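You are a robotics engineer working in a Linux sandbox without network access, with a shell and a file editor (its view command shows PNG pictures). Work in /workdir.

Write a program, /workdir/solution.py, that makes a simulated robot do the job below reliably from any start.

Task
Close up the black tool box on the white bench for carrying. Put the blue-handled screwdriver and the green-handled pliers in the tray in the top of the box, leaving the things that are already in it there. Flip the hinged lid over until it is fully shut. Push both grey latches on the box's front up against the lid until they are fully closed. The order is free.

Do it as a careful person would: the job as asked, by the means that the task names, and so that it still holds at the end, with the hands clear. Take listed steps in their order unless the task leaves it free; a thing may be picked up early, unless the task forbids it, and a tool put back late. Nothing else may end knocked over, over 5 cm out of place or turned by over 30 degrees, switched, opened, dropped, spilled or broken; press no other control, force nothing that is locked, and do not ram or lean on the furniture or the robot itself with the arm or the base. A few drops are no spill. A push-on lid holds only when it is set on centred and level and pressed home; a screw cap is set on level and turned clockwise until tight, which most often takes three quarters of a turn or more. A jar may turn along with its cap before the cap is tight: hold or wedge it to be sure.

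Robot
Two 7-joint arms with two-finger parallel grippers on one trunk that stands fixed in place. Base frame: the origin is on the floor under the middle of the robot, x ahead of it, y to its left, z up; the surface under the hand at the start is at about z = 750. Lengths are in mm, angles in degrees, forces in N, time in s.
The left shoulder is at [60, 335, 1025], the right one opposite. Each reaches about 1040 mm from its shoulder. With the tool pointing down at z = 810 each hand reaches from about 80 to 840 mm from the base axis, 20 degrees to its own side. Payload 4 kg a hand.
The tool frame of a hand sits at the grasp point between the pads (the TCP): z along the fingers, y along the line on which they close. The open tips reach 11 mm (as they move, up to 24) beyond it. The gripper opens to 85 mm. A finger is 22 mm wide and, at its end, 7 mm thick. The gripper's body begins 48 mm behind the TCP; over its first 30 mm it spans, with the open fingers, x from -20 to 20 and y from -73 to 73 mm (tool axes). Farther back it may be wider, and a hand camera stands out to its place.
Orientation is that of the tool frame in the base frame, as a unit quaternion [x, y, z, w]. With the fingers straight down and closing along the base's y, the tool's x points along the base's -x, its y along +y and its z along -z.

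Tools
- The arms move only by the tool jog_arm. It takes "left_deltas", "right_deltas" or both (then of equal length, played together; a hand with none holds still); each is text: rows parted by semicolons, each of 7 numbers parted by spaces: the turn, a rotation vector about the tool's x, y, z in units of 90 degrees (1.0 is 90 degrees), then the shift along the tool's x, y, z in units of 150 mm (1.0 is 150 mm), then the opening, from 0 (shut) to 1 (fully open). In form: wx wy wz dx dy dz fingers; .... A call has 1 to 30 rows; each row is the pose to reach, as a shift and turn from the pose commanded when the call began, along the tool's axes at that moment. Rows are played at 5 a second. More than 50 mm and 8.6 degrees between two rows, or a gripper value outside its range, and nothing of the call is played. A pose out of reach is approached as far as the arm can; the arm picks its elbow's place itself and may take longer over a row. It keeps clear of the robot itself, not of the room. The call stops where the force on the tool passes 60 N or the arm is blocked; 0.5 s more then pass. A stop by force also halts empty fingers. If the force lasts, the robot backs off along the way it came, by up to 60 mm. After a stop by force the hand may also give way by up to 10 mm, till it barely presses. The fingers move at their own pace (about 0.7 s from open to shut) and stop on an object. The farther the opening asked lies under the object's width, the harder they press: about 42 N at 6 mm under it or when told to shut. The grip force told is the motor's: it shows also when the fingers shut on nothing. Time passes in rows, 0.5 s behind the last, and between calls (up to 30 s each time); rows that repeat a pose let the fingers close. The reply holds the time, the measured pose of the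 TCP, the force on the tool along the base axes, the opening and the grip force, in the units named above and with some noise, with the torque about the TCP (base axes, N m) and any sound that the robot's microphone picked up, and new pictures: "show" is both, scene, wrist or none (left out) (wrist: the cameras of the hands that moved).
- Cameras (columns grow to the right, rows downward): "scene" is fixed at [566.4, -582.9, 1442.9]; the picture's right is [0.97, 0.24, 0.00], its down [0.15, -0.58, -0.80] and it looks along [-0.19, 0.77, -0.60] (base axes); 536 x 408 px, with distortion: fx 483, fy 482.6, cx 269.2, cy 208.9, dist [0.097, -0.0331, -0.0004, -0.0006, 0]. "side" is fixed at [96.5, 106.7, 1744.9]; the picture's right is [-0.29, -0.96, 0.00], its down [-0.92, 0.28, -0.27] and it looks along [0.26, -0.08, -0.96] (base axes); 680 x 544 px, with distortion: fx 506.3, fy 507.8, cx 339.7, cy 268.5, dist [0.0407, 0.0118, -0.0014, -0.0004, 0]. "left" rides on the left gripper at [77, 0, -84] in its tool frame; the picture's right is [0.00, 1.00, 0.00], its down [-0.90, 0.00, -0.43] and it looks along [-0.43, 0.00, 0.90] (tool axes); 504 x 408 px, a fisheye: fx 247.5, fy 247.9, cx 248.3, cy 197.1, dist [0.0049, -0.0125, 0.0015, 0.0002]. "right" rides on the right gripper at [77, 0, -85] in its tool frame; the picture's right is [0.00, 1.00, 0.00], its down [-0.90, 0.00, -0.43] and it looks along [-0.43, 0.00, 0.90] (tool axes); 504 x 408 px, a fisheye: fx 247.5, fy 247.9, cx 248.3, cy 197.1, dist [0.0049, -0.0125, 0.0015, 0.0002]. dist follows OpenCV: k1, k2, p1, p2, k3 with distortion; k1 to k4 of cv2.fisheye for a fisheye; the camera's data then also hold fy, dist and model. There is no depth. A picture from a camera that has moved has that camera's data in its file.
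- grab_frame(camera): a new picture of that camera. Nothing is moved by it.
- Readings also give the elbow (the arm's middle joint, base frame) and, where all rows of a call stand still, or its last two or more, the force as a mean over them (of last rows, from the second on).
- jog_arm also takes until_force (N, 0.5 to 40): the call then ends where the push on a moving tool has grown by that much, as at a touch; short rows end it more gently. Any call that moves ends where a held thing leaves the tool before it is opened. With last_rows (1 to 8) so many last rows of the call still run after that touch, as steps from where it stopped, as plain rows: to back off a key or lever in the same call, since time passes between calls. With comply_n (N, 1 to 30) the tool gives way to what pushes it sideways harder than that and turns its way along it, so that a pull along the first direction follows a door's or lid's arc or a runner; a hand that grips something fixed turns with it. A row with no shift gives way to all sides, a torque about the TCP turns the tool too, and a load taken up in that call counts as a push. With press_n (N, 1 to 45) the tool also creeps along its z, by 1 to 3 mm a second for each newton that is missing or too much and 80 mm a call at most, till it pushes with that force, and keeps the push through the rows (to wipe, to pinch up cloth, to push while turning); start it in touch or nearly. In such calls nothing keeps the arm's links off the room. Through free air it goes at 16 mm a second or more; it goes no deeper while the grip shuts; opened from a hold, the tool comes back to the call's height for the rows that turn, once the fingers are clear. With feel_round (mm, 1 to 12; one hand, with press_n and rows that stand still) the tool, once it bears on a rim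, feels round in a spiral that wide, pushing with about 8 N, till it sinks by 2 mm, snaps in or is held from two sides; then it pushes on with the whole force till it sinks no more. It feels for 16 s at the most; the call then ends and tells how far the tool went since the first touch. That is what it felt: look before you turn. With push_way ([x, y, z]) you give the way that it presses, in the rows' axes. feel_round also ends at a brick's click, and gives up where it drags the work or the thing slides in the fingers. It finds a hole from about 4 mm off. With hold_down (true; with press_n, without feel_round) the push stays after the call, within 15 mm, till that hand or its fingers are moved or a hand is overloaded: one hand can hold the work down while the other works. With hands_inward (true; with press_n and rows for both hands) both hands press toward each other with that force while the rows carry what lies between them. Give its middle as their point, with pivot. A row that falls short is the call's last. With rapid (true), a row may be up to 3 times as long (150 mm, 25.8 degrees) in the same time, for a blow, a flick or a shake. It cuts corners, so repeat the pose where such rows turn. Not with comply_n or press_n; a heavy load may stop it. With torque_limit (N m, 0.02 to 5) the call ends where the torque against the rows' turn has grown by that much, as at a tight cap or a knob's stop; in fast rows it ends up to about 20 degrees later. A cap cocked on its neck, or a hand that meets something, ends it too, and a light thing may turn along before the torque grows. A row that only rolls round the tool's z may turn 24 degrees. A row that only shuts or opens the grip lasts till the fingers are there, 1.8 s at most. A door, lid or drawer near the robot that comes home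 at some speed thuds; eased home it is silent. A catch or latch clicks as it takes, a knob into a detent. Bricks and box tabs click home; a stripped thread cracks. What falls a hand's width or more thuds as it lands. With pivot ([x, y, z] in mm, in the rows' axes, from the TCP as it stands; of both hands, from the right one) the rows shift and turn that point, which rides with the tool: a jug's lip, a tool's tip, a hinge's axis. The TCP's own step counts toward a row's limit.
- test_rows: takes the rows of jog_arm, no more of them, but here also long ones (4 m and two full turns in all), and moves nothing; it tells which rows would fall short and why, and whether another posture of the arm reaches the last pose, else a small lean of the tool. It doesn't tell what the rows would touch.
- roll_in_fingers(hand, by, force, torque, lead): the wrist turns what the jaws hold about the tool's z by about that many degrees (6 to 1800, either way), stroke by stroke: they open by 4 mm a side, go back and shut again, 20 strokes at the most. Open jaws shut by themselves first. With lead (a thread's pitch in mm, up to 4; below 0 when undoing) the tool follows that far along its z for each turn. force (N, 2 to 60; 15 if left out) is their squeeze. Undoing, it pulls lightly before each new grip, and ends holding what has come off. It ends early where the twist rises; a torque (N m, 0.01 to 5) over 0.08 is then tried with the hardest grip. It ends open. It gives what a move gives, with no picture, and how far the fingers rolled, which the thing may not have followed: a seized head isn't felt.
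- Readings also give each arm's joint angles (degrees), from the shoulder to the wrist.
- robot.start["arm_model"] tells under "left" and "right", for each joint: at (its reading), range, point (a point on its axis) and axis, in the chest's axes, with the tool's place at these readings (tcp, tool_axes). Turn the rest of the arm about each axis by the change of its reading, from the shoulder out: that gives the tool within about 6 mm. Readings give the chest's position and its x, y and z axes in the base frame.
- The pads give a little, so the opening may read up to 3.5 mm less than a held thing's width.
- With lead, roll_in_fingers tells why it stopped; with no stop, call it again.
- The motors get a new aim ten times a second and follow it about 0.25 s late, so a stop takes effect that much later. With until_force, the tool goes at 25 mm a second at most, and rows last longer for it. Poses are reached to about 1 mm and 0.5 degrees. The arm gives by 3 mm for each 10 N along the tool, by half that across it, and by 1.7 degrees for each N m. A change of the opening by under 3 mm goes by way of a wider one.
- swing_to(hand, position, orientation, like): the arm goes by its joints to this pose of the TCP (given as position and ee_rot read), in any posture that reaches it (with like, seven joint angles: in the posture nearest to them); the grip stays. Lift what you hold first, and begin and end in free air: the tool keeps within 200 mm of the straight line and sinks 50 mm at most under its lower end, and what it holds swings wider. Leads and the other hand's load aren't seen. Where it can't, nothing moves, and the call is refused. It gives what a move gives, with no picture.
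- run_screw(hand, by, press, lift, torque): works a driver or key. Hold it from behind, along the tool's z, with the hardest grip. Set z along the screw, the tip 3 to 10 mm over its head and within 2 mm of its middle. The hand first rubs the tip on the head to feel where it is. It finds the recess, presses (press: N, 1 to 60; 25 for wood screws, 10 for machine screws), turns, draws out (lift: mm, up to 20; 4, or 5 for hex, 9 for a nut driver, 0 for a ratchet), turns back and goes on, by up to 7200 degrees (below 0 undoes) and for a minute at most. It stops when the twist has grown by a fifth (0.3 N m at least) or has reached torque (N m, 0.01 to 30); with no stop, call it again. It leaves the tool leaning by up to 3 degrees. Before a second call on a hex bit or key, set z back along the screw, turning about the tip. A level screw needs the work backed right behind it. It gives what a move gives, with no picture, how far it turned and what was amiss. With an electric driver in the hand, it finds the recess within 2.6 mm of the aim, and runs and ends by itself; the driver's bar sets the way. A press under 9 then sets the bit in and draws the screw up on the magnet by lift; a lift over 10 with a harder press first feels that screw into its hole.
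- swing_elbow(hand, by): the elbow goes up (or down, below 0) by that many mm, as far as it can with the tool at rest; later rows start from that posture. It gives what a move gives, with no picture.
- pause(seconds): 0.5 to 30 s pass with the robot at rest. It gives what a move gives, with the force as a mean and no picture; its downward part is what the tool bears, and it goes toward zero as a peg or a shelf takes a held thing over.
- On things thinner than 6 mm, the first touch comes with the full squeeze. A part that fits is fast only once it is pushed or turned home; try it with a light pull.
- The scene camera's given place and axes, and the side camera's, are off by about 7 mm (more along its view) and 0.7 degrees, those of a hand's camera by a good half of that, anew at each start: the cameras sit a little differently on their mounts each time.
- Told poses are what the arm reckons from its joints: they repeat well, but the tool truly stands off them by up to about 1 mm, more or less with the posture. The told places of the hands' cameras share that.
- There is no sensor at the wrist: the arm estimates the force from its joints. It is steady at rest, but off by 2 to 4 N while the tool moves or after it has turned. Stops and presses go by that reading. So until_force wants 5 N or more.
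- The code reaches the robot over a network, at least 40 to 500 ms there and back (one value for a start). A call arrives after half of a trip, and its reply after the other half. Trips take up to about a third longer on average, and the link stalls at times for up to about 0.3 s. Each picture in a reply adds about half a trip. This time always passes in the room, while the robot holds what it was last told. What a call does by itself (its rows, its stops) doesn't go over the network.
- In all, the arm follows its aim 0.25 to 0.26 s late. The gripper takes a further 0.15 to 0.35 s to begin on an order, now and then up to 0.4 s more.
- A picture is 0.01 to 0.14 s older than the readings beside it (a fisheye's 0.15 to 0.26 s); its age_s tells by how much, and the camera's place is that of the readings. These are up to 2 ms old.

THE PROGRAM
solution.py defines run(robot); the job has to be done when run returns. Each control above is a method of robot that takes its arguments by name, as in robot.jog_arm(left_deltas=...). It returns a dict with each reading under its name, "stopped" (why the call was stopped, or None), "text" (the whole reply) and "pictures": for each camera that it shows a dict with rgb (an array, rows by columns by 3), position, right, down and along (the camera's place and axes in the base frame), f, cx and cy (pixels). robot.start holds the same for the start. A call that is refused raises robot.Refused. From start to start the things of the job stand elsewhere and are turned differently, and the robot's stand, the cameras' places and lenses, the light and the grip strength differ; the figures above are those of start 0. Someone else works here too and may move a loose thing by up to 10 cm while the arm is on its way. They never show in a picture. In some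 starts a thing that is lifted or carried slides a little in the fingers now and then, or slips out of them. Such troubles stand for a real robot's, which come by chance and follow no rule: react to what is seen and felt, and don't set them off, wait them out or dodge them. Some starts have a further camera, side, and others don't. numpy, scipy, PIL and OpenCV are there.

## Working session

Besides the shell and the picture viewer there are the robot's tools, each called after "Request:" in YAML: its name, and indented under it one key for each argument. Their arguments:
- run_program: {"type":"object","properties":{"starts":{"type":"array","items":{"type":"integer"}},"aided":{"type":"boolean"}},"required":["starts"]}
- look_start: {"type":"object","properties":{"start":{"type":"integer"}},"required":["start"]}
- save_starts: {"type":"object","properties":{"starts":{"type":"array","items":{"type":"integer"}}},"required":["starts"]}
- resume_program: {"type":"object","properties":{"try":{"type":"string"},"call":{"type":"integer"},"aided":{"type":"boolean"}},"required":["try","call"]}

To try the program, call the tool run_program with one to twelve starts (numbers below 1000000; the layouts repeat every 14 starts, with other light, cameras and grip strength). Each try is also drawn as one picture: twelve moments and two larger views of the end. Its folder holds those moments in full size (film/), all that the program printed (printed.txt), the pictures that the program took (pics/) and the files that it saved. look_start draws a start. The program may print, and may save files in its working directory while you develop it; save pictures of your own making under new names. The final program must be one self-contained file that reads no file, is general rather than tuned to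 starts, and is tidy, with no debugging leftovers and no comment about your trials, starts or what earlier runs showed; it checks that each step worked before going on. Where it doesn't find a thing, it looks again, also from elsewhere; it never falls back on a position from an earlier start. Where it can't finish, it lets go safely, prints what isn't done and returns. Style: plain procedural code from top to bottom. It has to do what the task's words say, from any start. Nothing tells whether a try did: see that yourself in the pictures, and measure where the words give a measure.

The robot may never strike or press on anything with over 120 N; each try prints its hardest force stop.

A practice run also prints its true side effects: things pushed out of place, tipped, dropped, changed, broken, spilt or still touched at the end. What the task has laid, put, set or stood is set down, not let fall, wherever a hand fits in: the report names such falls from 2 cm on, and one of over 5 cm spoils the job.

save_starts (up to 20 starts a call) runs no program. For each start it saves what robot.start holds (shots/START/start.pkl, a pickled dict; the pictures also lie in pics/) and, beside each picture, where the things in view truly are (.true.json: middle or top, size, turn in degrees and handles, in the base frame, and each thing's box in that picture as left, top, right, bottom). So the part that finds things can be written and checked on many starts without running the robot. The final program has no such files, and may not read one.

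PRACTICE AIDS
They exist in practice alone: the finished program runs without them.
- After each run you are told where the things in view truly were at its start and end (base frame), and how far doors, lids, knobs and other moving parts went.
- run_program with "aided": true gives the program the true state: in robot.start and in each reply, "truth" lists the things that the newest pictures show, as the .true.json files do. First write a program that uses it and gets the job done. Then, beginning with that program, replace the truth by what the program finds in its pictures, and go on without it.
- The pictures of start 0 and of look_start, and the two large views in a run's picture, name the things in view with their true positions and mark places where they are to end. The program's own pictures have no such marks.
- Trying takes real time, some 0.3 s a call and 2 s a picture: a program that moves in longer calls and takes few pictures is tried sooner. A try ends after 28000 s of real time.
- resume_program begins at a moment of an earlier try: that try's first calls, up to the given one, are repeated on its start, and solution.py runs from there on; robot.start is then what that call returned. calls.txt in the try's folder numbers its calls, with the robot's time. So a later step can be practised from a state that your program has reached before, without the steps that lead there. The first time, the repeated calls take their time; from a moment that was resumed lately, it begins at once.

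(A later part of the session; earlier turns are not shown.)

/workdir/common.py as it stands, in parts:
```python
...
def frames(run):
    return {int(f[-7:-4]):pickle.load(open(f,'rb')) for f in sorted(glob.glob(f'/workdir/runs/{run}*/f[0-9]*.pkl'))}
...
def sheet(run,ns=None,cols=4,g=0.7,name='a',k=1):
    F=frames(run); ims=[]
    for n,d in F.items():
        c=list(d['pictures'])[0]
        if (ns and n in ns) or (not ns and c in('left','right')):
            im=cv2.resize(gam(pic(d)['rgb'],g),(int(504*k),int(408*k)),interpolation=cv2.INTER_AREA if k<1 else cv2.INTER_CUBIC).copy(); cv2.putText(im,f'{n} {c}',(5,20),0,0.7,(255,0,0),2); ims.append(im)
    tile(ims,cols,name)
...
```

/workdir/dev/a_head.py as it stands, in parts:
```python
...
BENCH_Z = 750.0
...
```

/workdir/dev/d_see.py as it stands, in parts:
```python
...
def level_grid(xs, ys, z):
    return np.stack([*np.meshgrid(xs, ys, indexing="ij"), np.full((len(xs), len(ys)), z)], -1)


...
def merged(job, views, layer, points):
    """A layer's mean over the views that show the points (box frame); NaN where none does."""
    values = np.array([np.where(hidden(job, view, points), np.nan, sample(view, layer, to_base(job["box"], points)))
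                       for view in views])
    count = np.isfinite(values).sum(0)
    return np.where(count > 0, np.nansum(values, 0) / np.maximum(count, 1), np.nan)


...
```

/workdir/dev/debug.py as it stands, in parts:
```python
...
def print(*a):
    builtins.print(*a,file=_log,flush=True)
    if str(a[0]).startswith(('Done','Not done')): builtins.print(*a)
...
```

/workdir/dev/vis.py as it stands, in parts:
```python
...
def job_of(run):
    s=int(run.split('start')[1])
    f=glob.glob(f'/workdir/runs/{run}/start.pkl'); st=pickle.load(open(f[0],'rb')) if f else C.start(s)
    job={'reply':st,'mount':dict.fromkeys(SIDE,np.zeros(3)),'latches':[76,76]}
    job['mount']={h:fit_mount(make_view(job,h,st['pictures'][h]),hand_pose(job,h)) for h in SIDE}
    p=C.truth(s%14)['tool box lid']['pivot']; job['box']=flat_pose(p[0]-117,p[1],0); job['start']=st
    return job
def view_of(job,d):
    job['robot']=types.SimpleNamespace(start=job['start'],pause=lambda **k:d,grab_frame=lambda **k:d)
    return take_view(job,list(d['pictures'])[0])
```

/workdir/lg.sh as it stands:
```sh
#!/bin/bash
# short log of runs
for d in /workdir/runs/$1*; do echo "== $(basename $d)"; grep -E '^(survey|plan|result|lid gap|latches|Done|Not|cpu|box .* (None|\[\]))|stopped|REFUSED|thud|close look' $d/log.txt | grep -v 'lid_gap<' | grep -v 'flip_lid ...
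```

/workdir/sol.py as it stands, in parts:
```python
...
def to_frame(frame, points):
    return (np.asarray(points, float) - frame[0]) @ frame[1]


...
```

View /workdir/runs/011_start112/film.png

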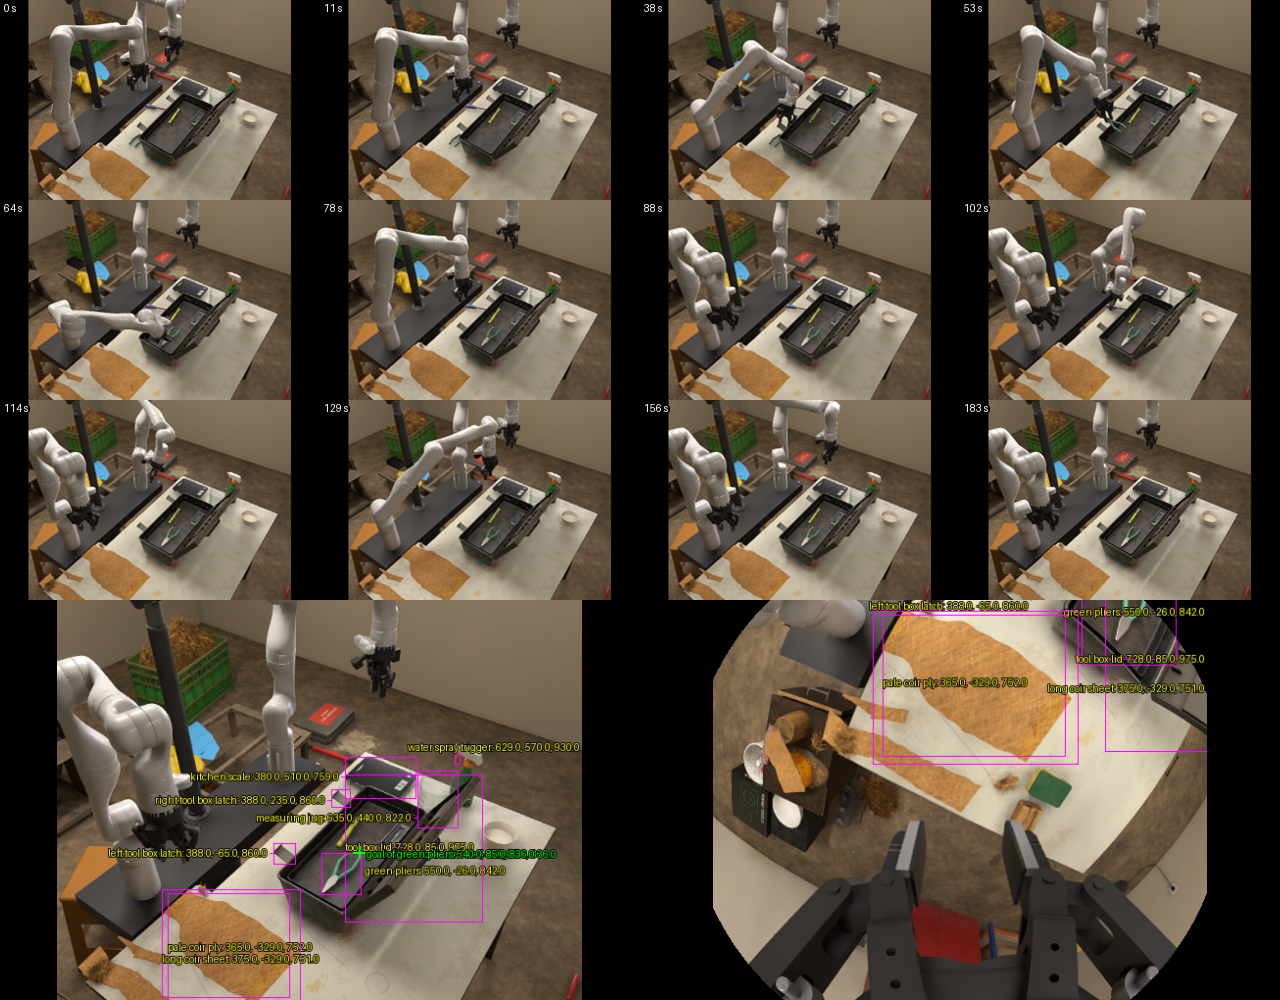

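```bash
cd /workdir; grep -v -e '^   find' -e ' pause ' -e ' grab ' runs/011_start117/log.txt | sed 's/\.0\b//g' | cut -c1-250 | head -90
```

```text
  #1 swing park<travel l t4 p[389.3, 420.8, 1180] F[1 1 0] o85.2 q[-13 4 3 78 -0 98 136] 
  #2 swing travel<look_from r t7 p[552.3, -18.6, 1054.6] F[0 1 -1] o85.2 q[32 40 -0 47 0 93 145] 
box False (array([576.8, -23.2,   0. ]), np.float64(-0.1))
  #5 swing travel<look_from r t12 p[423.2, -143.1, 1075.2] F[0 -1 -1] o85.2 q[25 14 -3 85 1 81 152] 
  #8 swing travel<look_from r t16 p[424.1, 97.5, 1075.6] F[0 -0 -1] o85.2 q[50 36 -0 50 0 94 130] 
survey {'pliers': ([362, -128, 750], 122), 'screwdriver': ([344, 138, 750], -128)}
plan carry pliers right [22.  0. 26.] [ 0.  0. -1.] 52 [[-215, -105, 750], [-215, -105, 762], [-260, -105, 762], [-260, -105, 910], [0, -102, 910], [0, -102, 836]]
  #11 swing travel<reach_for r t25 p[350.1, -108.7, 1009.7] F[-1 2 -1] o85.2 q[1 15 -45 101 11 68 72] 
  #12 jog_a reach_for<carry r t28 p[350.4, -109.2, 885.2] F[-0 2 -1] o52.4 q[8 26 -39 114 22 47 62] 
   close look pliers 110 [ 1.  -1.7  0. ] [ 0.  0. -0.] 0.9197756391247891
  #15 jog_a reach_for<carry r t32 p[350.9, -108, 820.2] F[1 1 -1] o52.4 q[13 33 -33 119 29 37 55] 
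   close look pliers 45 [ 44.9 -82.8   0. ] [  0.    0.  -23.8] 0.8781946024955315
  #18 jog_a withdraw<carry r t37 p[350.7, -107.2, 931.1] F[-0 1 -0] o52.4 q[5 21 -42 110 17 56 66] 
  #19 jog_a withdraw<carry r t39 p[351.1, -106.9, 1009.7] F[0 1 -1] o52.4 q[2 15 -45 101 12 69 72] 
result False
survey {'pliers': ([410, -44, 750], 98), 'screwdriver': ([344, 138, 750], -128)}
plan carry pliers right [61.  2. 28.] [-0.26 -0.1  -0.96] 42 [[-167, -22, 750], [-167, -22, 755], [-197, -22, 755], [-197, -22, 750]]
  #20 swing travel<reach_for r t51 p[384.5, 42.1, 1009.9] F[-0 2 -1] o52.4 q[61 32 6 72 11 84 -140] 
  #21 jog_a reach_for<carry r t54 p[384.6, 42.9, 883.3] F[-0 2 1] o42 q[62 39 7 84 11 65 -145] 
   close look pliers 110 [-2.3 -0.5  0. ] [0.  0.  0.7] 0.9292104836070336
  #24 jog_a reach_for<carry r t58 p[393, 23.9, 821] F[-1 3 1] o42.3 q[60 43 7 90 12 54 -144] 
   close look pliers 45 [-0.   0.3  0. ] [0.  0.  0.3] 0.9288185484622153
  #27 jog_a reach_for<carry r t64 p[398.4, 12.8, 777.3] F[-0 0 -0] o42 q[59 47 7 93 13 48 -146] 
  #28 jog_a carry<stow_tools r t66 p[398.4, 15.8, 785.7] F[0 1 -1] o0 q[59 46 7 93 13 49 -146]  stops so far: 1, the hardest at 60 N stopped in row 3 (right hand): the force on the tool passed its limit at 60 N (the readings are from after the stop);
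  #29 jog_a carry<stow_tools r t68 p[398.4, 15.8, 785.6] F[0 -0 -1] o29.9 q[59 46 7 93 13 49 -146]  stops so far: 1, the hardest at 60 N
  #30 jog_a withdraw<carry r t71 p[382.5, 41.5, 891.8] F[-0 1 -2] o29.9 q[62 38 7 85 12 65 -144]  stops so far: 1, the hardest at 60 N
  #31 jog_a withdraw<carry r t73 p[382.3, 42, 1009] F[0 0 -1] o29.9 q[62 31 7 73 11 82 -140]  stops so far: 1, the hardest at 60 N
result False
  #32 swing travel<look_from r t89 p[548.8, -23.6, 1055.3] F[-0 -2 -2] o29.9 q[31 39 -2 49 2 92 147]  stops so far: 1, the hardest at 60 N
box False (array([576.8, -23.4,   0. ]), np.float64(-0.1))
  #35 swing travel<look_from r t94 p[423.3, -143.6, 1075.4] F[-1 -2 -1] o29.9 q[24 14 -4 86 1 81 152]  stops so far: 1, the hardest at 60 N
  #38 swing travel<look_from r t99 p[423.6, 97, 1075.1] F[-0 -2 -2] o29.9 q[49 36 -0 50 0 94 130]  stops so far: 1, the hardest at 60 N
survey {'pliers': ([428, -45, 750], 103), 'screwdriver': ([344, 138, 750], -128)}
plan carry pliers right [61.  5. 30.] [-0.26 -0.2  -0.94] 30 [[-149, -22, 750], [-149, -22, 755], [-194, -22, 755], [-194, -22, 750]]
  #41 swing travel<reach_for r t119 p[381.7, 36.4, 1010.1] F[0 1 -1] o29.9 q[65 28 7 80 16 76 -142]  stops so far: 1, the hardest at 60 N
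  #42 jog_a reach_for<carry r t122 p[381.8, 36, 883.7] F[0 1 -2] o29.9 q[66 36 8 92 17 57 -148]  stops so far: 1, the hardest at 60 N
   close look pliers 110 [-0.4 -2.7  0. ] [ 0.  0. -0.] 0.9178291573936733
  #45 jog_a reach_for<carry r t126 p[400.6, 23.2, 821.4] F[1 0 -1] o29.9 q[64 41 10 96 18 46 -148]  stops so far: 1, the hardest at 60 N
   close look pliers 45 [0.4 0.7 0. ] [ 0.  0. -0.] 0.9226902841303877
  #48 jog_a reach_for<carry r t132 p[411.7, 13.8, 780.4] F[1 -0 -0] o29.9 q[62 45 9 97 19 41 -149]  stops so far: 1, the hardest at 60 N
  #49 jog_a carry<stow_tools r t134 p[412, 16.1, 785.4] F[0 0 10] o0 q[62 45 9 97 19 42 -149]  stops so far: 1, the hardest at 60 N
  #50 jog_a carry<stow_tools r t137 p[411.9, 16, 785.8] F[1 -1 -0] o29.9 q[62 45 9 97 19 42 -149]  stops so far: 1, the hardest at 60 N
  #51 jog_a withdraw<carry r t140 p[384.1, 36.9, 884.4] F[2 -2 -1] o29.9 q[66 36 9 91 16 57 -147]  stops so far: 1, the hardest at 60 N
  #52 jog_a withdraw<carry r t142 p[384.9, 36.3, 1009.9] F[2 -1 -1] o29.9 q[66 28 9 80 15 76 -141]  stops so far: 1, the hardest at 60 N
result False
  #53 swing travel<look_from r t158 p[548.7, -23.5, 1055.1] F[-1 -3 -2] o29.9 q[31 39 -2 49 1 92 147]  stops so far: 1, the hardest at 60 N
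box False (array([577.4, -23.5,   0. ]), np.float64(-0))
  #56 swing travel<look_from r t163 p[424.6, -143.6, 1076.1] F[1 -3 -0] o29.9 q[24 14 -4 85 1 81 152]  stops so far: 1, the hardest at 60 N
  #59 swing travel<look_from r t168 p[424.3, 97.2, 1075.1] F[1 -3 -0] o29.9 q[49 36 -0 50 0 94 130]  stops so far: 1, the hardest at 60 N
survey {'pliers': ([433, -44, 750], 107), 'screwdriver': ([345, 138, 750], -127)}
plan carry screwdriver left [-20.   0.  27.] [-0.5   0.   -0.87] 51 [[-233, 161, 750], [-233, 161, 762], [-233, 161, 762], [-233, 161, 910], [0, 108, 910], [0, 108, 836]]
  #62 swing park<travel r t177 p[389.5, -420.4, 1179.9] F[-1 -2 -0] o29.9 q[-12 4 4 78 -0 98 136]  stops so far: 1, the hardest at 60 N
  #63 swing travel<reach_for l t191 p[323.4, 109.6, 1010.1] F[1 -2 1] o85.2 q[70 15 8 104 26 76 -124]  stops so far: 1, the hardest at 60 N
  #64 jog_a reach_for<carry l t194 p[323.5, 110.5, 871.5] F[1 -4 3] o51.2 q[70 28 9 116 29 53 -136]  stops so far: 1, the hardest at 60 N
   close look screwdriver 110 [-2.6  0.8  0. ] [0.  0.  0.2] 0.9490088898327593
  #67 jog_a reach_for<carry l t198 p[345.5, 137, 815.8] F[1 -4 2] o51.2 q[68 35 12 121 34 40 -138]  stops so far: 1, the hardest at 60 N
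   close look screwdriver 45 [ 0.5 -0.1  0. ] [0.  0.  0.1] 0.9516315959168634
  #70 jog_a reach_for<carry l t204 p[358.7, 154.6, 777] F[-1 -0 -1] o51.2 q[67 41 16 123 37 32 -141]  stops so far: 1, the hardest at 60 N
  #71 jog_a carry<stow_tools l t206 p[358.5, 154.3, 776.7] F[-1 0 -0] o24.8 q[67 41 16 123 37 32 -141]  stops so far: 1, the hardest at 60 N
  #72 jog_a carry<stow_tools l t208 p[358.1, 154.4, 788.7] F[-1 1 -2] o24.8 q[66 39 15 123 36 34 -140]  stops so far: 1, the hardest at 60 N
  #73 jog_a carry<stow_tools l t215 p[501.8, 94.7, 936.8] F[-3 0 0] o24.8 q[-6 22 -36 116 18 17 -1]  stops so far: 1, the hardest at 60 N
  #74 jog_a carry<stow_tools l t218 p[577.1, 65.4, 886.5] F[-3 2 -0] o24.8 q[-19 57 -62 84 27 49 54]  stops so far: 1, the hardest at 60 N
  #75 jog_a lower<carry l t222 p[577.3, 64.7, 863] F[2 -2 -1] o24.8 q[-18 59 -60 85 28 47 54]  stops so far: 1, the hardest at 60 N
  #76 jog_a carry<stow_tools l t224 p[577.3, 64.8, 863.3] F[1 -1 0] o39.3 q[-18 59 -60 85 28 47 54]  stops so far: 1, the hardest at 60 N
  #77 jog_a withdraw<carry l t225 p[577, 74.6, 880.7] F[1 -1 -1] o39.3 q[-20 58 -62 85 27 49 54]  stops so far: 1, the hardest at 60 N
  #78 jog_a withdraw<carry l t227 p[576.9, 75.1, 1010.2] F[-0 0 -2] o39.3 q[-20 49 -68 74 21 65 54]  stops so far: 1, the hardest at 60 N
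result True
  #79 swing park<travel l t232 p[390.3, 420, 1180.1] F[1 -2 0] o39.3 q[-18 4 -3 77 0 98 135]  stops so far: 1, the hardest at 60 N
  #80 swing travel<look_from r t236 p[549, -23.1, 1055.1] F[0 -4 -0] o29.9 q[31 39 -2 49 1 92 148]  stops so far: 1, the hardest at 60 N
box False (array([577.5, -23.5,   0. ]), np.float64(-0))
  #83 swing travel<look_from r t241 p[424.8, -144, 1075.8] F[2 -4 -1] o29.9 q[24 14 -4 85 1 81 152]  stops so far: 1, the hardest at 60 N
  #86 swing travel<look_from r t246 p[424.1, 96.7, 1075.2] F[-0 -4 -0] o29.9 q[49 36 -1 50 1 94 130]  stops so far: 1, the hardest at 60 N
survey {'pliers': ([433, -44, 750], 107), 'screwdriver': ([573, 86, 836], 93)}
plan carry pliers right [61.  5. 30.] [-0.26 -0.2  -0.94] 30 [[-144, -21, 750], [-144, -21, 755], [-189, -21, 755], [-189, -21, 750]]
  #89 swing travel<reach_for r t264 p[381.6, 33.6, 1009.7] F[3 -1 -0] o29.9 q[65 26 7 82 16 74 -138]  stops so far: 1, the hardest at 60 N
  #90 jog_a reach_for<carry r t266 p[382.5, 33.2, 883.6] F[1 -1 -1] o29.9 q[66 35 9 94 18 55 -144]  stops so far: 1, the hardest at 60 N
   close look pliers 110 [-0.2 -2.5  0. ] [ 0.   0.  -0.2] 0.9177388697383431
  #93 jog_a reach_for<carry r t271 p[402.1, 22, 822.4] F[1 -1 -0] o29.9 q[64 40 10 97 18 45 -145]  stops so far: 1, the hardest at 60 N
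   close look pliers 45 [0.3 0.7 0. ] [0.  0.  0.2] 0.9273678928342803
  #96 jog_a reach_for<carry r t277 p[413, 13, 779.4] F[0 0 -0] o29.9 q[62 45 9 99 20 39 -146]  stops so far: 1, the hardest at 60 N
  #97 jog_a carry<stow_tools r t278 p[412.8, 15.4, 786.4] F[0 -0 0] o0 q[62 44 10 99 20 39 -146]  stops so far: 2, the hardest at 60 N stopped in row 3 (right hand): the force on the tool passed its limit at 60 N (the readings are from after the stop
  #98 jog_a carry<stow_tools r t281 p[412.7, 15.4, 786.3] F[0 1 -1] o29.9 q[62 44 10 99 20 39 -146]  stops so far: 2, the hardest at 60 N
  #99 jog_a withdraw<carry r t284 p[383, 35.5, 890.2] F[1 0 -1] o29.9 q[66 34 9 94 17 55 -144]  stops so far: 2, the hardest at 60 N
  #100 jog_a withdraw<carry r t286 p[384, 36.5, 1010.2] F[0 0 -2] o29.9 q[66 26 9 82 16 73 -138]  stops so far: 2, the hardest at 60 N
result False
  #101 swing travel<look_from r t301 p[549.8, -23.2, 1055.1] F[-0 -1 -1] o29.9 q[31 39 -3 49 2 92 147]  stops so far: 2, the hardest at 60 N
box False (array([577.3, -23.1,   0. ]), np.float64(0))
  #104 swing travel<look_from r t306 p[424.5, -143.7, 1075.9] F[0 -1 -1] o29.9 q[24 14 -3 85 1 81 152]  stops so far: 2, the hardest at 60 N
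  #107 swing travel<look_from r t311 p[424.2, 97.2, 1075.4] F[1 -1 -0] o29.9 q[49 36 -0 50 0 94 130]  stops so far: 2, the hardest at 60 N
survey {'pliers': ([435, -44, 750], 105), 'screwdriver': ([571, 86, 836], 96)}
```

View /workdir/runs/011_start117/film.png

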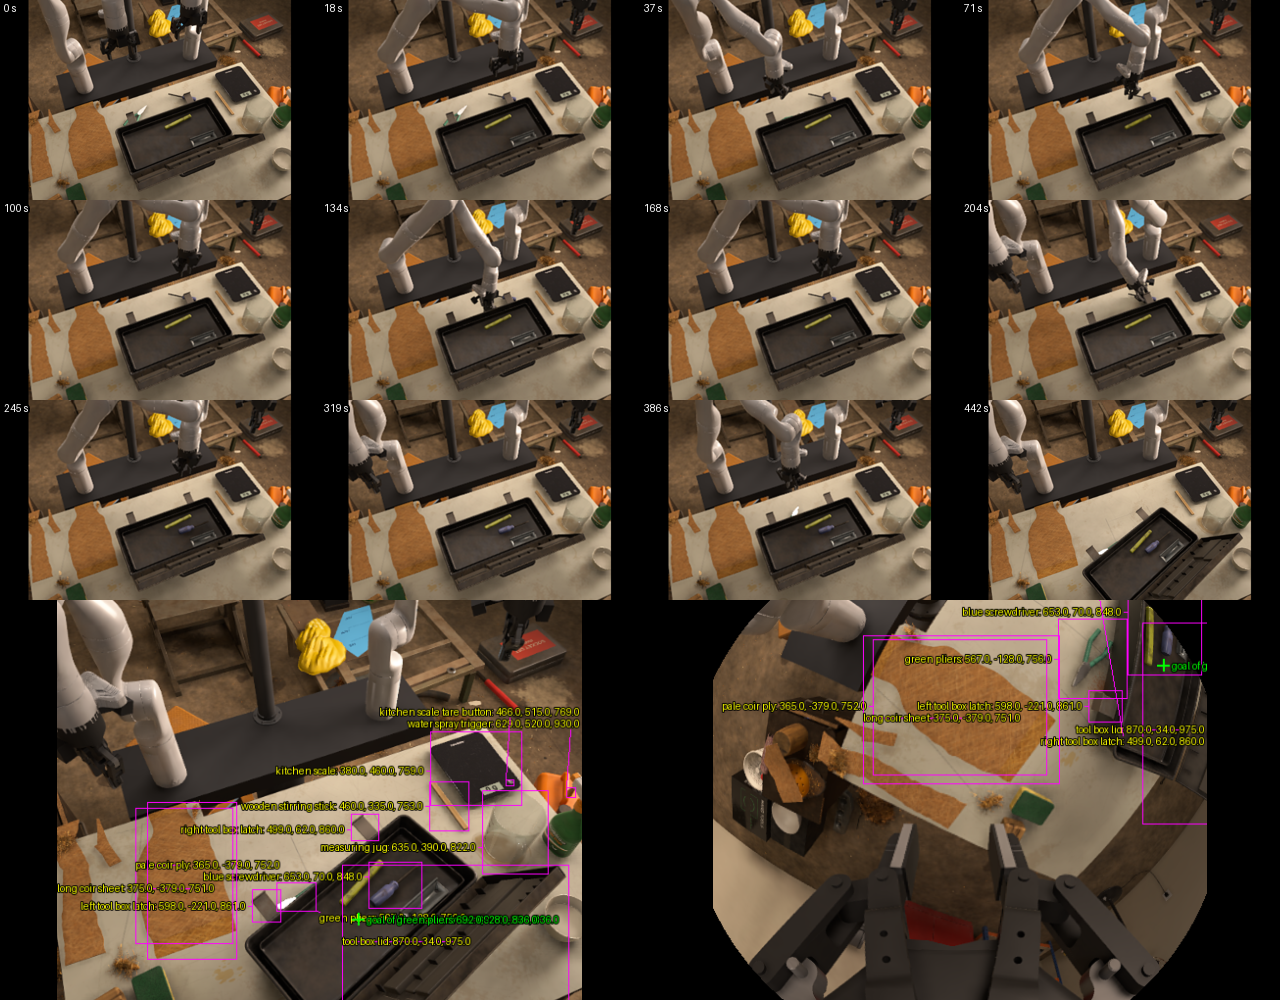

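```bash
cd /workdir; grep -v -e '^   find' -e ' pause ' -e ' grab ' runs/011_start117/log.txt | sed 's/\.0\b//g; s/stops so far: ., the hardest at 60 N//' | cut -c1-250 | tail -n +91
```

```text
plan rake pliers left [ 50. -17.  27.] [ 0.   -0.47 -0.88] 0 [[-142, -21, 750], [-205, -38, 750]]
  #110 swing park<travel r t319 p[389.5, -420.2, 1180.2] F[-0 1 -1] o29.9 q[-13 4 2 78 -0 98 136]  
  #111 swing travel<reach_for l t332 p[388.5, -4.9, 1009.9] F[1 -1 1] o39.3 q[55 20 -11 97 36 64 -96]  
  #112 jog_a reach_for<rake l t334 p[388, -5.5, 873.4] F[2 -3 1] o0 q[59 31 -6 109 46 45 -114]  
   close look pliers 110 [ 0.2 -2.   0. ] [ 0.   0.  -0.2] 0.9223465915022943
  #115 jog_a reach_for<rake l t338 p[419.9, 4.4, 816] F[3 -2 -0] o0 q[58 38 -0 110 53 35 -119]  
   close look pliers 45 [0.3 0.1 0. ] [0.  0.  0.2] 0.917124458379901
  #118 jog_a reach_for<rake l t345 p[439.8, 9.6, 776.4] F[-0 0 1] o0 q[57 44 1 109 57 31 -122]  
  #119 jog_a rake<stow_tools l t349 p[377.2, -7.8, 777.1] F[-0 -1 2] o0 q[66 42 1 112 55 33 -129]  
  #120 jog_a withdraw<rake l t350 p[368, -9.7, 794.2] F[-2 -1 0] o0 q[66 40 -0 112 53 36 -128]  
  #121 jog_a withdraw<rake l t353 p[367.1, -10.3, 1011.1] F[-1 1 -0] o0 q[59 19 -9 97 34 65 -98]  
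result True
  #122 swing park<travel l t366 p[389.8, 420.1, 1179.8] F[-1 0 -0] o0 q[-14 4 2 78 0 98 135]  
  #123 swing travel<look_from r t369 p[549.3, -22.5, 1055.4] F[1 -2 0] o29.9 q[31 39 -2 48 1 93 147]  
box False (array([577.4, -23.5,   0. ]), np.float64(0))
  #126 swing travel<look_from r t375 p[424.2, -143.4, 1075.8] F[1 -1 -0] o29.9 q[24 14 -4 85 1 81 152]  
  #129 swing travel<look_from r t379 p[424.1, 96.4, 1075.6] F[1 -1 -1] o29.9 q[49 36 -1 50 1 94 130]  
survey {'pliers': ([406, -60, 750], 136), 'screwdriver': ([574, 86, 836], 94)}
plan carry pliers right [22.  0. 26.] [ 0.  0. -1.] 40 [[-172, -37, 750], [-172, -37, 762], [-172, -37, 762], [-172, -37, 910], [0, -102, 910], [0, -102, 836]]
  #132 swing travel<reach_for r t386 p[390.3, -45.3, 1009.8] F[1 0 -1] o29.9 q[42 19 2 90 -1 71 96]  
  #133 jog_a reach_for<carry r t389 p[390.3, -44.9, 885.4] F[1 -0 -1] o40 q[41 28 0 102 -0 50 95]  
   close look pliers 110 [ 0.7 -1.6  0. ] [0.  0.  0.1] 0.9086984785707964
  #136 jog_a reach_for<carry r t393 p[390.3, -43.3, 820.1] F[1 1 -1] o40 q[41 34 0 106 1 39 95]  
   close look pliers 45 [-0.1 -0.7  0. ] [ 0.   0.  -0.2] 0.9088751497748165
  #139 jog_a reach_for<carry r t399 p[391.2, -42.4, 775.7] F[-1 -0 1] o40 q[41 40 1 107 -1 33 96]  
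  #140 jog_a carry<stow_tools r t401 p[391.2, -42.3, 776.1] F[-2 -1 0] o26.9 q[41 40 1 107 -1 33 96]  
  #141 jog_a carry<stow_tools r t403 p[390.8, -42.6, 787.2] F[-4 1 -2] o26.4 q[41 38 0 107 -1 35 96]  
  #142 jog_a carry<stow_tools r t409 p[577.4, -103.1, 903.2] F[-11 -3 25] o26 q[30 41 12 74 -9 65 73]  
  #143 jog_a lower<carry r t411 p[578.5, -103.4, 903.4] F[-1 -2 -0] o26 q[30 41 12 74 -9 65 73]   stopped in row 5 (right hand): the force on the tool changed by as much as was asked; the commanded pose now lies on the row's line, as far along as the
  #144 jog_a carry<stow_tools r t413 p[578.4, -102.8, 902.2] F[1 -2 0] o40 q[30 41 12 74 -8 66 73]  
  #145 jog_a withdraw<carry r t416 p[577.9, -103.4, 1012.8] F[1 -0 -0] o40 q[29 36 11 61 -7 82 71]  
result False
  #146 swing travel<look_from r t421 p[548.9, -23.6, 1055] F[0 -2 -1] o40 q[31 38 -1 50 1 92 147]  
box False None
  #149 swing travel<look_from r t424 p[549.1, -23.7, 1065.3] F[0 -2 -1] o40 q[31 39 -1 48 1 94 147]  
box False None
  #152 swing park<travel r t430 p[389.7, -420.5, 1180.1] F[1 -2 -1] o40 q[-12 4 4 78 -0 98 136]  
  #153 swing travel<look_from l t433 p[549.1, -24.1, 1095.3] F[-1 2 -1] o0 q[36 46 -1 28 1 106 144]  
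box False None
  #156 swing travel<look_from l t436 p[549.5, -23.8, 1055.6] F[-1 2 -2] o0 q[35 44 -2 39 1 97 144]  
box False None
survey {'pliers': None, 'screwdriver': None}
Not done: the pliers and the screwdriver didn't get into the tray; lid and latches are left open.
  #159 swing park<run l t442 p[389.9, 420.4, 1180.6] F[-1 -1 1] o0 q[-12 4 4 78 -0 98 136]  
cpu 27.128370481
```

```bash
cd /workdir; ls runs/011_start117/ runs/011_start117/pics | head -80 | tr '\n' ' '; cat common.py dev/vis.py dev/ed.py dev/off7.py
```

```text
runs/011_start117/: calls.txt f004.pkl f007.pkl f010.pkl f014.pkl f017.pkl f023.pkl f026.pkl f034.pkl f037.pkl f040.pkl f044.pkl f047.pkl f055.pkl f058.pkl f061.pkl f066.pkl f069.pkl f082.pkl f085.pkl f088.pkl f092.pkl f095.pkl f103.pkl f106.pkl f109.pkl f114.pkl f117.pkl f125.pkl f128.pkl f131.pkl f135.pkl f138.pkl f148.pkl f151.pkl f155.pkl f158.pkl film film.png log.txt pics printed.txt solution.py start.pkl  runs/011_start117/pics: 000_left.json 000_left.png 000_right.json 000_right.png 000_scene.json 000_scene.png 000_side.json 000_side.png 005_right.json 005_right.png 009_right.json 009_right.png 013_right.json 013_right.png 018_right.json 018_right.png 022_right.json 022_right.png 030_right.json 030_right.png 034_right.json 034_right.png 045_right.json 045_right.png 049_right.json 049_right.png 053_right.json 053_right.png 058_right.json 058_right.png 062_right.json 062_right.png 073_right.json import json,pickle,glob,numpy as np
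def truth(s):
    d={}
    for f in sorted(glob.glob(f'/workdir/shots/{s}/pics/*.true.json')):
        for t in json.load(open(f))['things']:
            t=dict(t); t.pop('box',None); d[t['name']]=t
    return d
def start(s): return pickle.load(open(f'/workdir/shots/{s}/start.pkl','rb'))
import cv2
from PIL import Image
from scipy.spatial.transform import Rotation as Rot
def project(p,P):
    P=np.asarray(P,float); d=P-p['position']
    x,y,z=d@p['right'],d@p['down'],d@p['along']
    k=p.get('dist',np.zeros(5)); fy=p.get('fy',p['f'])
    if p.get('model')=='fisheye':
        r=np.hypot(x,y)+1e-9; t=np.arctan2(r,z); t2=t*t
        s=t*(1+t2*(k[0]+t2*(k[1]+t2*(k[2]+t2*k[3]))))/r
        u,v=x*s,y*s
    else:
        a,b=x/z,y/z; r2=a*a+b*b; s=1+r2*(k[0]+r2*(k[1]+r2*k[4]))
        u=a*s+2*k[2]*a*b+k[3]*(r2+2*a*a); v=b*s+k[2]*(r2+2*b*b)+2*k[3]*a*b
    return np.stack([p['cx']+p['f']*u,p['cy']+fy*v],-1)
def plane(p,o,ex,ey,w,h,res):
    "picture resampled on a plane; o is the top left corner"
    i,j=np.meshgrid(np.arange(int(w/res))*res,np.arange(int(h/res))*res)
    P=np.array(o,float)+i[...,None]*np.array(ex,float)+j[...,None]*np.array(ey,float)
    uv=project(p,P).astype(np.float32)
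    return cv2.remap(p['rgb'],uv[...,0],uv[...,1],cv2.INTER_CUBIC)
def gam(a,g=0.6): return (255*(a/255.)**g).astype(np.uint8)
def save(a,n): Image.fromarray(a).save('/workdir/pics/'+n+'.png')
def grid(im,res,step=20,x0=0,y0=0):
    im=im.copy(); o=im.copy()
    for i in range(0,int(im.shape[1]*res),step):
        cv2.line(o,(int(i/res),0),(int(i/res),9999),(0,255,255),1)
    for i in range(0,int(im.shape[0]*res),step):
        cv2.line(o,(0,int(i/res)),(9999,int(i/res)),(0,255,255),1)
    im=cv2.addWeighted(im,0.75,o,0.25,0)
    return im
def frames(run):
    return {int(f[-7:-4]):pickle.load(open(f,'rb')) for f in sorted(glob.glob(f'/workdir/runs/{run}*/f[0-9]*.pkl'))}
def pic(d): return list(d['pictures'].values())[0]
def sheet(run,ns=None,cols=4,g=0.7,name='a',k=1):
    F=frames(run); ims=[]
    for n,d in F.items():
        c=list(d['pictures'])[0]
        if (ns and n in ns) or (not ns and c in('left','right')):
            im=cv2.resize(gam(pic(d)['rgb'],g),(int(504*k),int(408*k)),interpolation=cv2.INTER_AREA if k<1 else cv2.INTER_CUBIC).copy(); cv2.putText(im,f'{n} {c}',(5,20),0,0.7,(255,0,0),2); ims.append(im)
    tile(ims,cols,name)
def tile(ims,cols,name='a'):
    while len(ims)%cols: ims.append(ims[0]*0)
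    save(np.vstack([np.hstack(ims[i:i+cols]) for i in range(0,len(ims),cols)]),name)
import sys,glob,pickle,types; sys.path.insert(0,'/workdir')
import common as C
from sol import *
import sol
np.set_printoptions(precision=1,suppress=True,linewidth=200)
def job_of(run):
    s=int(run.split('start')[1])
    f=glob.glob(f'/workdir/runs/{run}/start.pkl'); st=pickle.load(open(f[0],'rb')) if f else C.start(s)
    job={'reply':st,'mount':dict.fromkeys(SIDE,np.zeros(3)),'latches':[76,76]}
    job['mount']={h:fit_mount(make_view(job,h,st['pictures'][h]),hand_pose(job,h)) for h in SIDE}
    p=C.truth(s%14)['tool box lid']['pivot']; job['box']=flat_pose(p[0]-117,p[1],0); job['start']=st
    return job
def view_of(job,d):
    job['robot']=types.SimpleNamespace(start=job['start'],pause=lambda **k:d,grab_frame=lambda **k:d)
    return take_view(job,list(d['pictures'])[0])
import re
def sub(f,a,b,n=1):
    p='/workdir/dev/'+f; s=open(p).read(); assert s.count(a)>=1,(f,a); assert n==0 or s.count(a)==n,(f,a,s.count(a)); open(p,'w').write(s.replace(a,b))
def func(f,name,new):
    p='/workdir/dev/'+f; s=open(p).read()
    m=re.search(r'^def '+name+r'\(.*?(\n\n\n|\Z)',s,re.S|re.M); assert m,name
    open(p,'w').write(s[:m.start()]+(new.strip('\n')+'\n\n\n' if new.strip() else '')+s[m.end():])
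"coverage of the planner for moved tools"
import sys; sys.path.insert(0,'/workdir/dev')
import os; os.environ['OMP_NUM_THREADS']='1'; os.environ['OPENBLAS_NUM_THREADS']='1'
from off6 import *
import pickle
def case(i):
    r=np.random.default_rng(i); s=i%14; k=list(TOOLS)[(i//14)%2]
    st=C.start(s); T=C.truth(s); p=T['tool box lid']['pivot']
    job={'robot':types.SimpleNamespace(start=st),'box':flat_pose(p[0]-117,p[1],0),'latches':[76,76]}
    lies={k:relative(job['box'],flat_pose(*T[n]['centre'][:2],T[n]['yaw'],750)) for k,n in N.items()}
    others=np.vstack([tool_balls(o,l) for o,l in lies.items() if o!=k])
    while True:
        lie=lies[k][0]+turn(Z,r.uniform(0,360))@X*r.uniform(30,100),turn(Z,r.uniform(-25,25))@lies[k][1]
        b=tool_balls(k,lie)
        if (block_gaps(b[:,:2],np.array([-103,-228]),(103,228))-b[:,3]).min()>0 and ball_gaps(b,others).min()>0 and compose(job['box'],lie)[0][0]>245: break
    return job,k,lie,np.vstack([things,others])
def one(i):
    job,k,lie,clutter=case(i); t=time.time()
    plan=plan_carry(job,k,lie,clutter,0) or plan_rake(job,k,lie,clutter,0)
    b=tool_balls(k,lie)
    return i,k,lie[0][:2],round(turn_between(np.eye(3),lie[1])[2]),round((block_gaps(b[:,:2],np.array([-115,-240]),(115,240))-b[:,3]).min()),round(ball_gaps(b,clutter).min()),round(compose(job['box'],lie)[0][0]),'none' if not plan else 'rake' if not plan['opening'] else 'drag' if plan['way'][-1][0][2]<800 else 'ok',round(time.time()-t,1)
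if __name__=='__main__':
    import multiprocessing as mp, collections
    R=mp.Pool(2).map(one,range(int(sys.argv[1])),4)
    for r in R:
        if r[-2]=='none': print(*r)
    print(collections.Counter((r[1],r[-2]) for r in R), max(r[-1] for r in R))
```

```bash
cd /workdir; for f in $(grep -l 'held thing left' runs/*/log.txt); do echo == $f; grep -E '^survey|^plan |held thing left' $f | grep -B2 -A1 'held thing left' | sed 's/\.0\b//g; s/the commanded pose.*//' | cut -c1-210; done; ./lg.sh 011_start116
```

```text
== runs/007_start6/log.txt
survey {'pliers': ([584, -130, 836], 90), 'screwdriver': ([367, 168, 750], 99)} 314
plan carry screwdriver right [-50.   0.  25.] [ 0.71  0.   -0.71] 51 [[-216, 190, 750], [-216, 190, 762], [-246, 190, 762], [-246, 190, 910], [0, 108, 910], [0, 108, 836]]
  #84 jog_a carry<stow_tools r t199 p[345, 117.1, 924.6] F[2 1 1] o0 q[5 37 -45 113 -43 19 99]  stopped in row 14 (right hand): the held thing left the tool; 
survey {'pliers': ([583, -129, 836], 90), 'screwdriver': ([364, 167, 750], 94)} 319
== runs/008_start19/log.txt
survey {'pliers': ([415, -131, 750], 99), 'screwdriver': ([444, 139, 750], -67)} 346
plan carry pliers left [34.  2. 28.] [-0.5  -0.09 -0.86] 52 [[-164, -112, 750], [-164, -112, 762], [-224, -112, 762], [-224, -112, 910], [0, -102, 910], [0, -102, 836]]
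  #43 jog_a carry<stow_tools l t109 p[346.6, -96.8, 917] F[1 0 1] o0 q[46 22 -4 116 -34 16 64]  stopped in row 15 (left hand): the held thing left the tool; 
survey {'pliers': ([353, -109, 750], 101), 'screwdriver': ([444, 140, 750], -67)} 343
== runs/009_start8/log.txt
survey {'pliers': ([585, -138, 836], 90), 'screwdriver': ([365, -32, 750], -111)}
plan carry screwdriver left [-38.   0.  26.] [ 0.  0. -1.] 51 [[-219, -5, 750], [-219, -5, 762], [-219, -5, 762], [-219, -5, 910], [0, 108, 910], [0, 108, 836]]
  #129 jog_a carry<stow_tools l t354 p[378.7, 3.4, 864.1] F[0 0 0] o0 q[43 32 -3 100 2 48 64]  stopped in row 8 (left hand): the held thing left the tool; 
survey {'pliers': ([585, -138, 836], 90), 'screwdriver': ([365, -40, 750], -110)}
== runs/011_start112/log.txt
survey {'pliers': ([548, -26, 836], -88), 'screwdriver': ([296, 199, 750], 18)}
plan carry screwdriver left [-34.   0.  27.] [-0.26  0.   -0.97] 51 [[-242, 118, 750], [-242, 118, 762], [-257, 118, 762], [-257, 118, 910], [0, 108, 910], [0, 108, 836]]
  #47 jog_a carry<stow_tools l t108 p[248.4, 187.3, 882.5] F[0 -1 -0] o0 q[-16 21 -50 128 7 48 123]  heard: thud, thud stopped in row 10 (left hand): the held thing left the tool; 
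survey {'pliers': ([548, -27, 836], -88), 'screwdriver': None}
== 011_start116
survey {'pliers': ([280, -5, 750], -88), 'screwdriver': ([359, 157, 750], 88)}
plan carry pliers right [22.  0. 26.] [ 0.  0. -1.] 52 [[-226, 16, 750], [-226, 16, 762], [-226, 16, 762], [-226, 16, 910], [12, -108, 910], [12, -108, 836]]
   close look pliers 110 [-1.2 -1.6  0. ] [ 0.   0.  -0.4] 0.935220276094788
   close look pliers 45 [-0.3  1.3  0. ] [0.  0.  0.3] 0.9276334440016872
result True
survey {'pliers': ([516, -131, 836], -91), 'screwdriver': ([359, 157, 750], 88)}
plan carry screwdriver left [66. -3. 28.] [-0.71  0.15 -0.69] 32 [[-148, 179, 750], [-148, 179, 755], [-223, 253, 755], [-223, 253, 750]]
   close look screwdriver 110 [1.6 0.2 0. ] [ 0.   0.  -1.5] 0.8857259663964192
   close look screwdriver 45 [50.6 -1.3  0. ] [ 0.   0.  -0.6] 0.9155192541115844
result False
survey {'pliers': ([516, -131, 836], -91), 'screwdriver': ([363, 209, 750], 86)}
plan carry screwdriver left [28.  0. 27.] [-0.5   0.   -0.87] 32 [[-145, 231, 750], [-145, 231, 755], [-198, 284, 755], [-198, 284, 750]]
   close look screwdriver 110 [-0.2 -0.3  0. ] [0.  0.  0.2] 0.9414275331624453
   close look screwdriver 45 [-0.4  0.3  0. ] [0.  0.  0.2] 0.9357389468187663
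result True
survey {'pliers': ([515, -131, 836], -91), 'screwdriver': ([313, 265, 750], 85)}
plan carry screwdriver right [-38.   0.  26.] [ 0.  0. -1.] 51 [[-194, 287, 750], [-194, 287, 762], [-194, 287, 762], [-194, 287, 910], [0, 108, 910], [0, 108, 836]]
   close look screwdriver 110 [2.6 0.7 0. ] [ 0.   0.  -0.4] 0.9698727081500125
   close look screwdriver 45 [-0. -0.  0.] [ 0.   0.  -0.7] 0.9528266814045573
result True
survey {'pliers': ([517, -131, 836], -91), 'screwdriver': ([503, 81, 836], 93)}
lid gap 1.5832192447005582
latches [81, 73]
latches [0, 74]
latches [0, 0]
Done: both tools are in the tray, the lid is shut and both latches are closed.
cpu 24.830607308
```

```bash
cd /workdir; python3 -c "
import common as C
C.sheet('011_start112',[35,43,60,64],cols=2,name='a')
C.sheet('011_start117',[26,47,131,138],cols=2,name='b')
"; ls runs/011_start112/film
```

```text
00_0s.png
01_11s.png
02_38s.png
03_53s.png
04_64s.png
05_78s.png
06_88s.png
07_102s.png
08_114s.png
09_129s.png
10_156s.png
11_183s.png
```

View /workdir/pics/a.png

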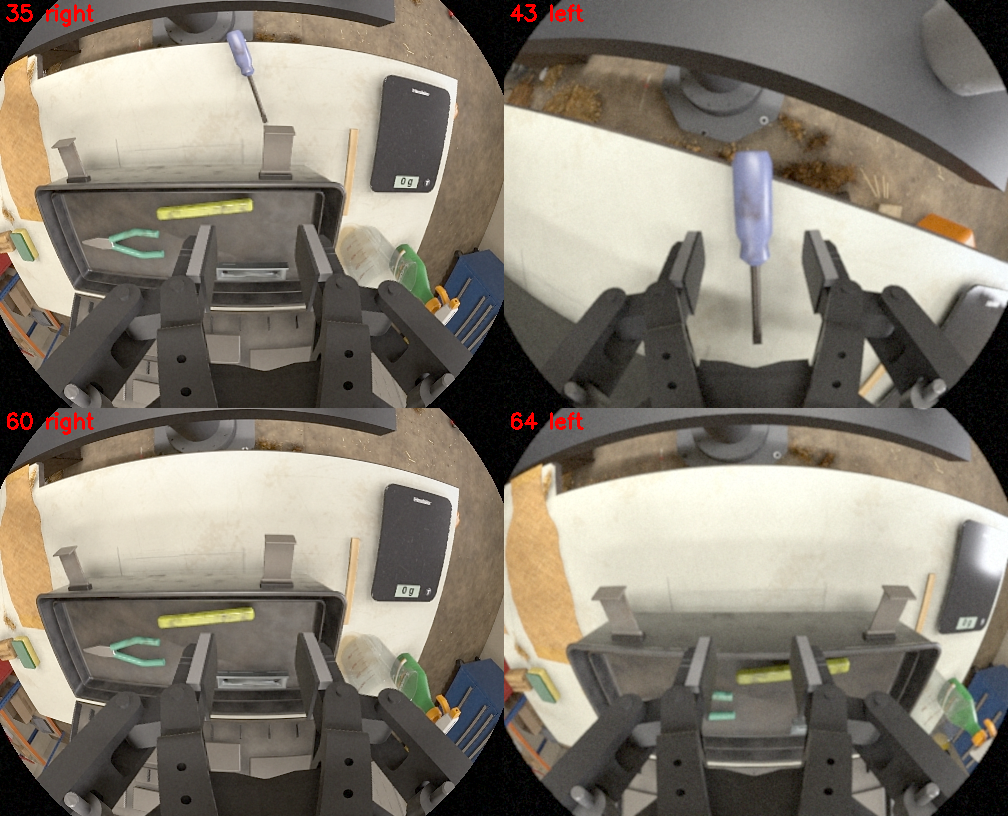

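View /workdir/pics/b.png

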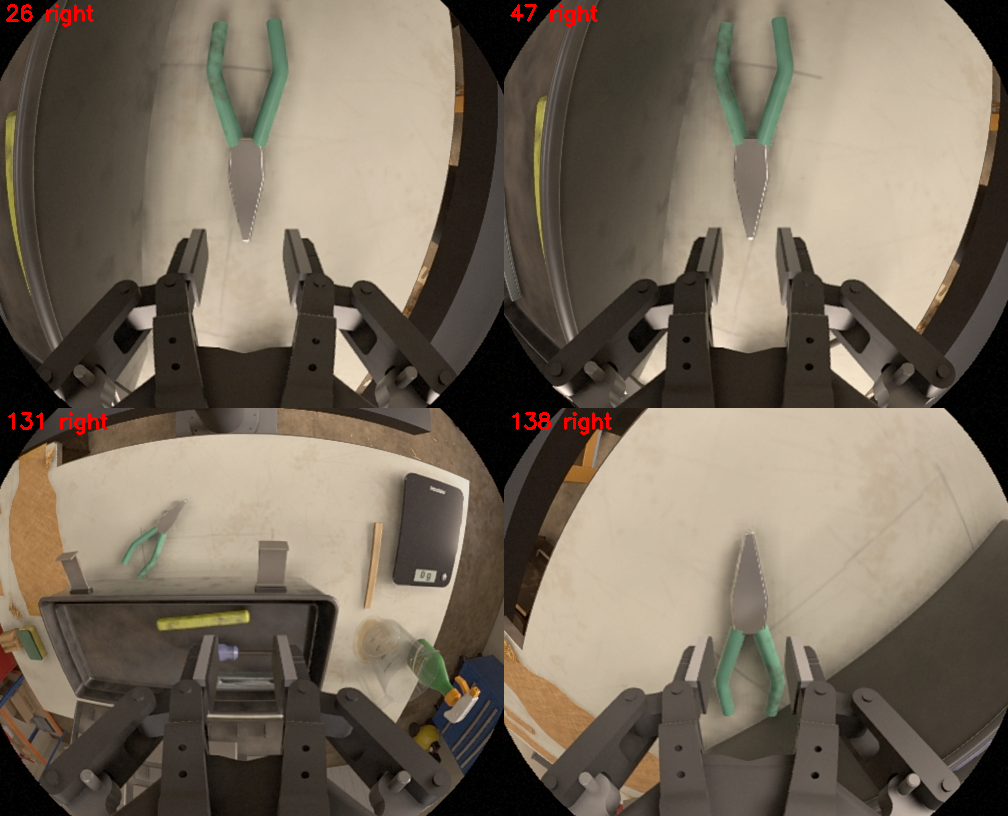

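```bash
cd /workdir; cat dev/off6.py; cat > dev/off9.py <<'E'
import sys; sys.path.insert(0,'/workdir/dev')
from vis import *
import os
for run in sorted(glob.glob('/workdir/runs/01[01]*')):
    run=os.path.basename(run); job=job_of(run); F=C.frames(run)
    views=[view_of(job,F[n]) for n in list(F)[:3]]
    xs=np.arange(120,job['box'][0][0]-180,4.); ys=job['box'][0][1]+np.arange(-200,201,10.)
    prof=np.nanmedian(merged(job,views,'light',to_frame(job['box'],level_grid(xs,ys,BENCH_Z))),1)
    rise=prof[3:]-prof[:-3]
    print(run,job['box'][0][:2],xs[rise.argmax()]+6,round(rise.max(),2),' '.join('%d'%(100*r) for r in rise[::2]))
E
python3 dev/off9.py
```

```text
import sys,time,types; sys.path.insert(0,'/workdir')
import common as C
from sol import *
np.set_printoptions(precision=0,suppress=True,linewidth=200)
N={'pliers':'green pliers','screwdriver':'blue screwdriver'}
things=np.vstack([beads((-48,-22,844,8),(-63,120,844,8)),beads((52,62,844,4),(52,178,844,4),(84,178,844,4),(84,62,844,4),(52,62,844,4))])
def show(plan):
    if not plan: return None
    z=plan['grip'][1][:,2]
    return plan['hand'],plan['grip'][0],'lean %.0f tilt %.0f'%(np.degrees(np.arcsin(z[0])),np.degrees(np.arctan2(z[1],-z[2]))),'flip' if plan['grip'][1][0,0]>0 else '',plan['opening'],plan['way'][2][0]-plan['way'][0][0],plan['way'][-1][0],plan['joints']
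if __name__=='__main__':
  for s in range(14):
    st=C.start(s); T=C.truth(s); p=T['tool box lid']['pivot']
    job={'robot':types.SimpleNamespace(start=st),'box':flat_pose(p[0]-117,p[1],0),'latches':[76,76]}
    lies={k:relative(job['box'],flat_pose(*T[n]['centre'][:2],T[n]['yaw'],750)) for k,n in N.items()}
    for k in TOOLS:
        while lies[k][0][2]<800:
            t=time.time()
            plan=plan_carry(job,k,lies[k],np.vstack([things]+[tool_balls(o,l) for o,l in lies.items() if o!=k]),0)
            print(s,k[:4],lies[k][0][:2],*(show(plan) or [None]),'%.1fs'%(time.time()-t))
            if not plan: break
            lies[k]=plan['way'][-1]/workdir/dev/off9.py:8: RuntimeWarning: All-NaN slice encountered
  prof=np.nanmedian(merged(job,views,'light',to_frame(job['box'],level_grid(xs,ys,BENCH_Z))),1)
Traceback (most recent call last):
  File "/workdir/dev/off9.py", line 10, in <module>
    print(run,job['box'][0][:2],xs[rise.argmax()]+6,round(rise.max(),2),' '.join('%d'%(100*r) for r in rise[::2]))
                                                                        ~~~~~~~~^^^^^^^^^^^^^^^^^^^^^^^^^^^^^^^^^
  File "/workdir/dev/off9.py", line 10, in <genexpr>
    print(run,job['box'][0][:2],xs[rise.argmax()]+6,round(rise.max(),2),' '.join('%d'%(100*r) for r in rise[::2]))
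                                                                                 ~~~~^^~~~~~~
ValueError: cannot convert float NaN to integer
```

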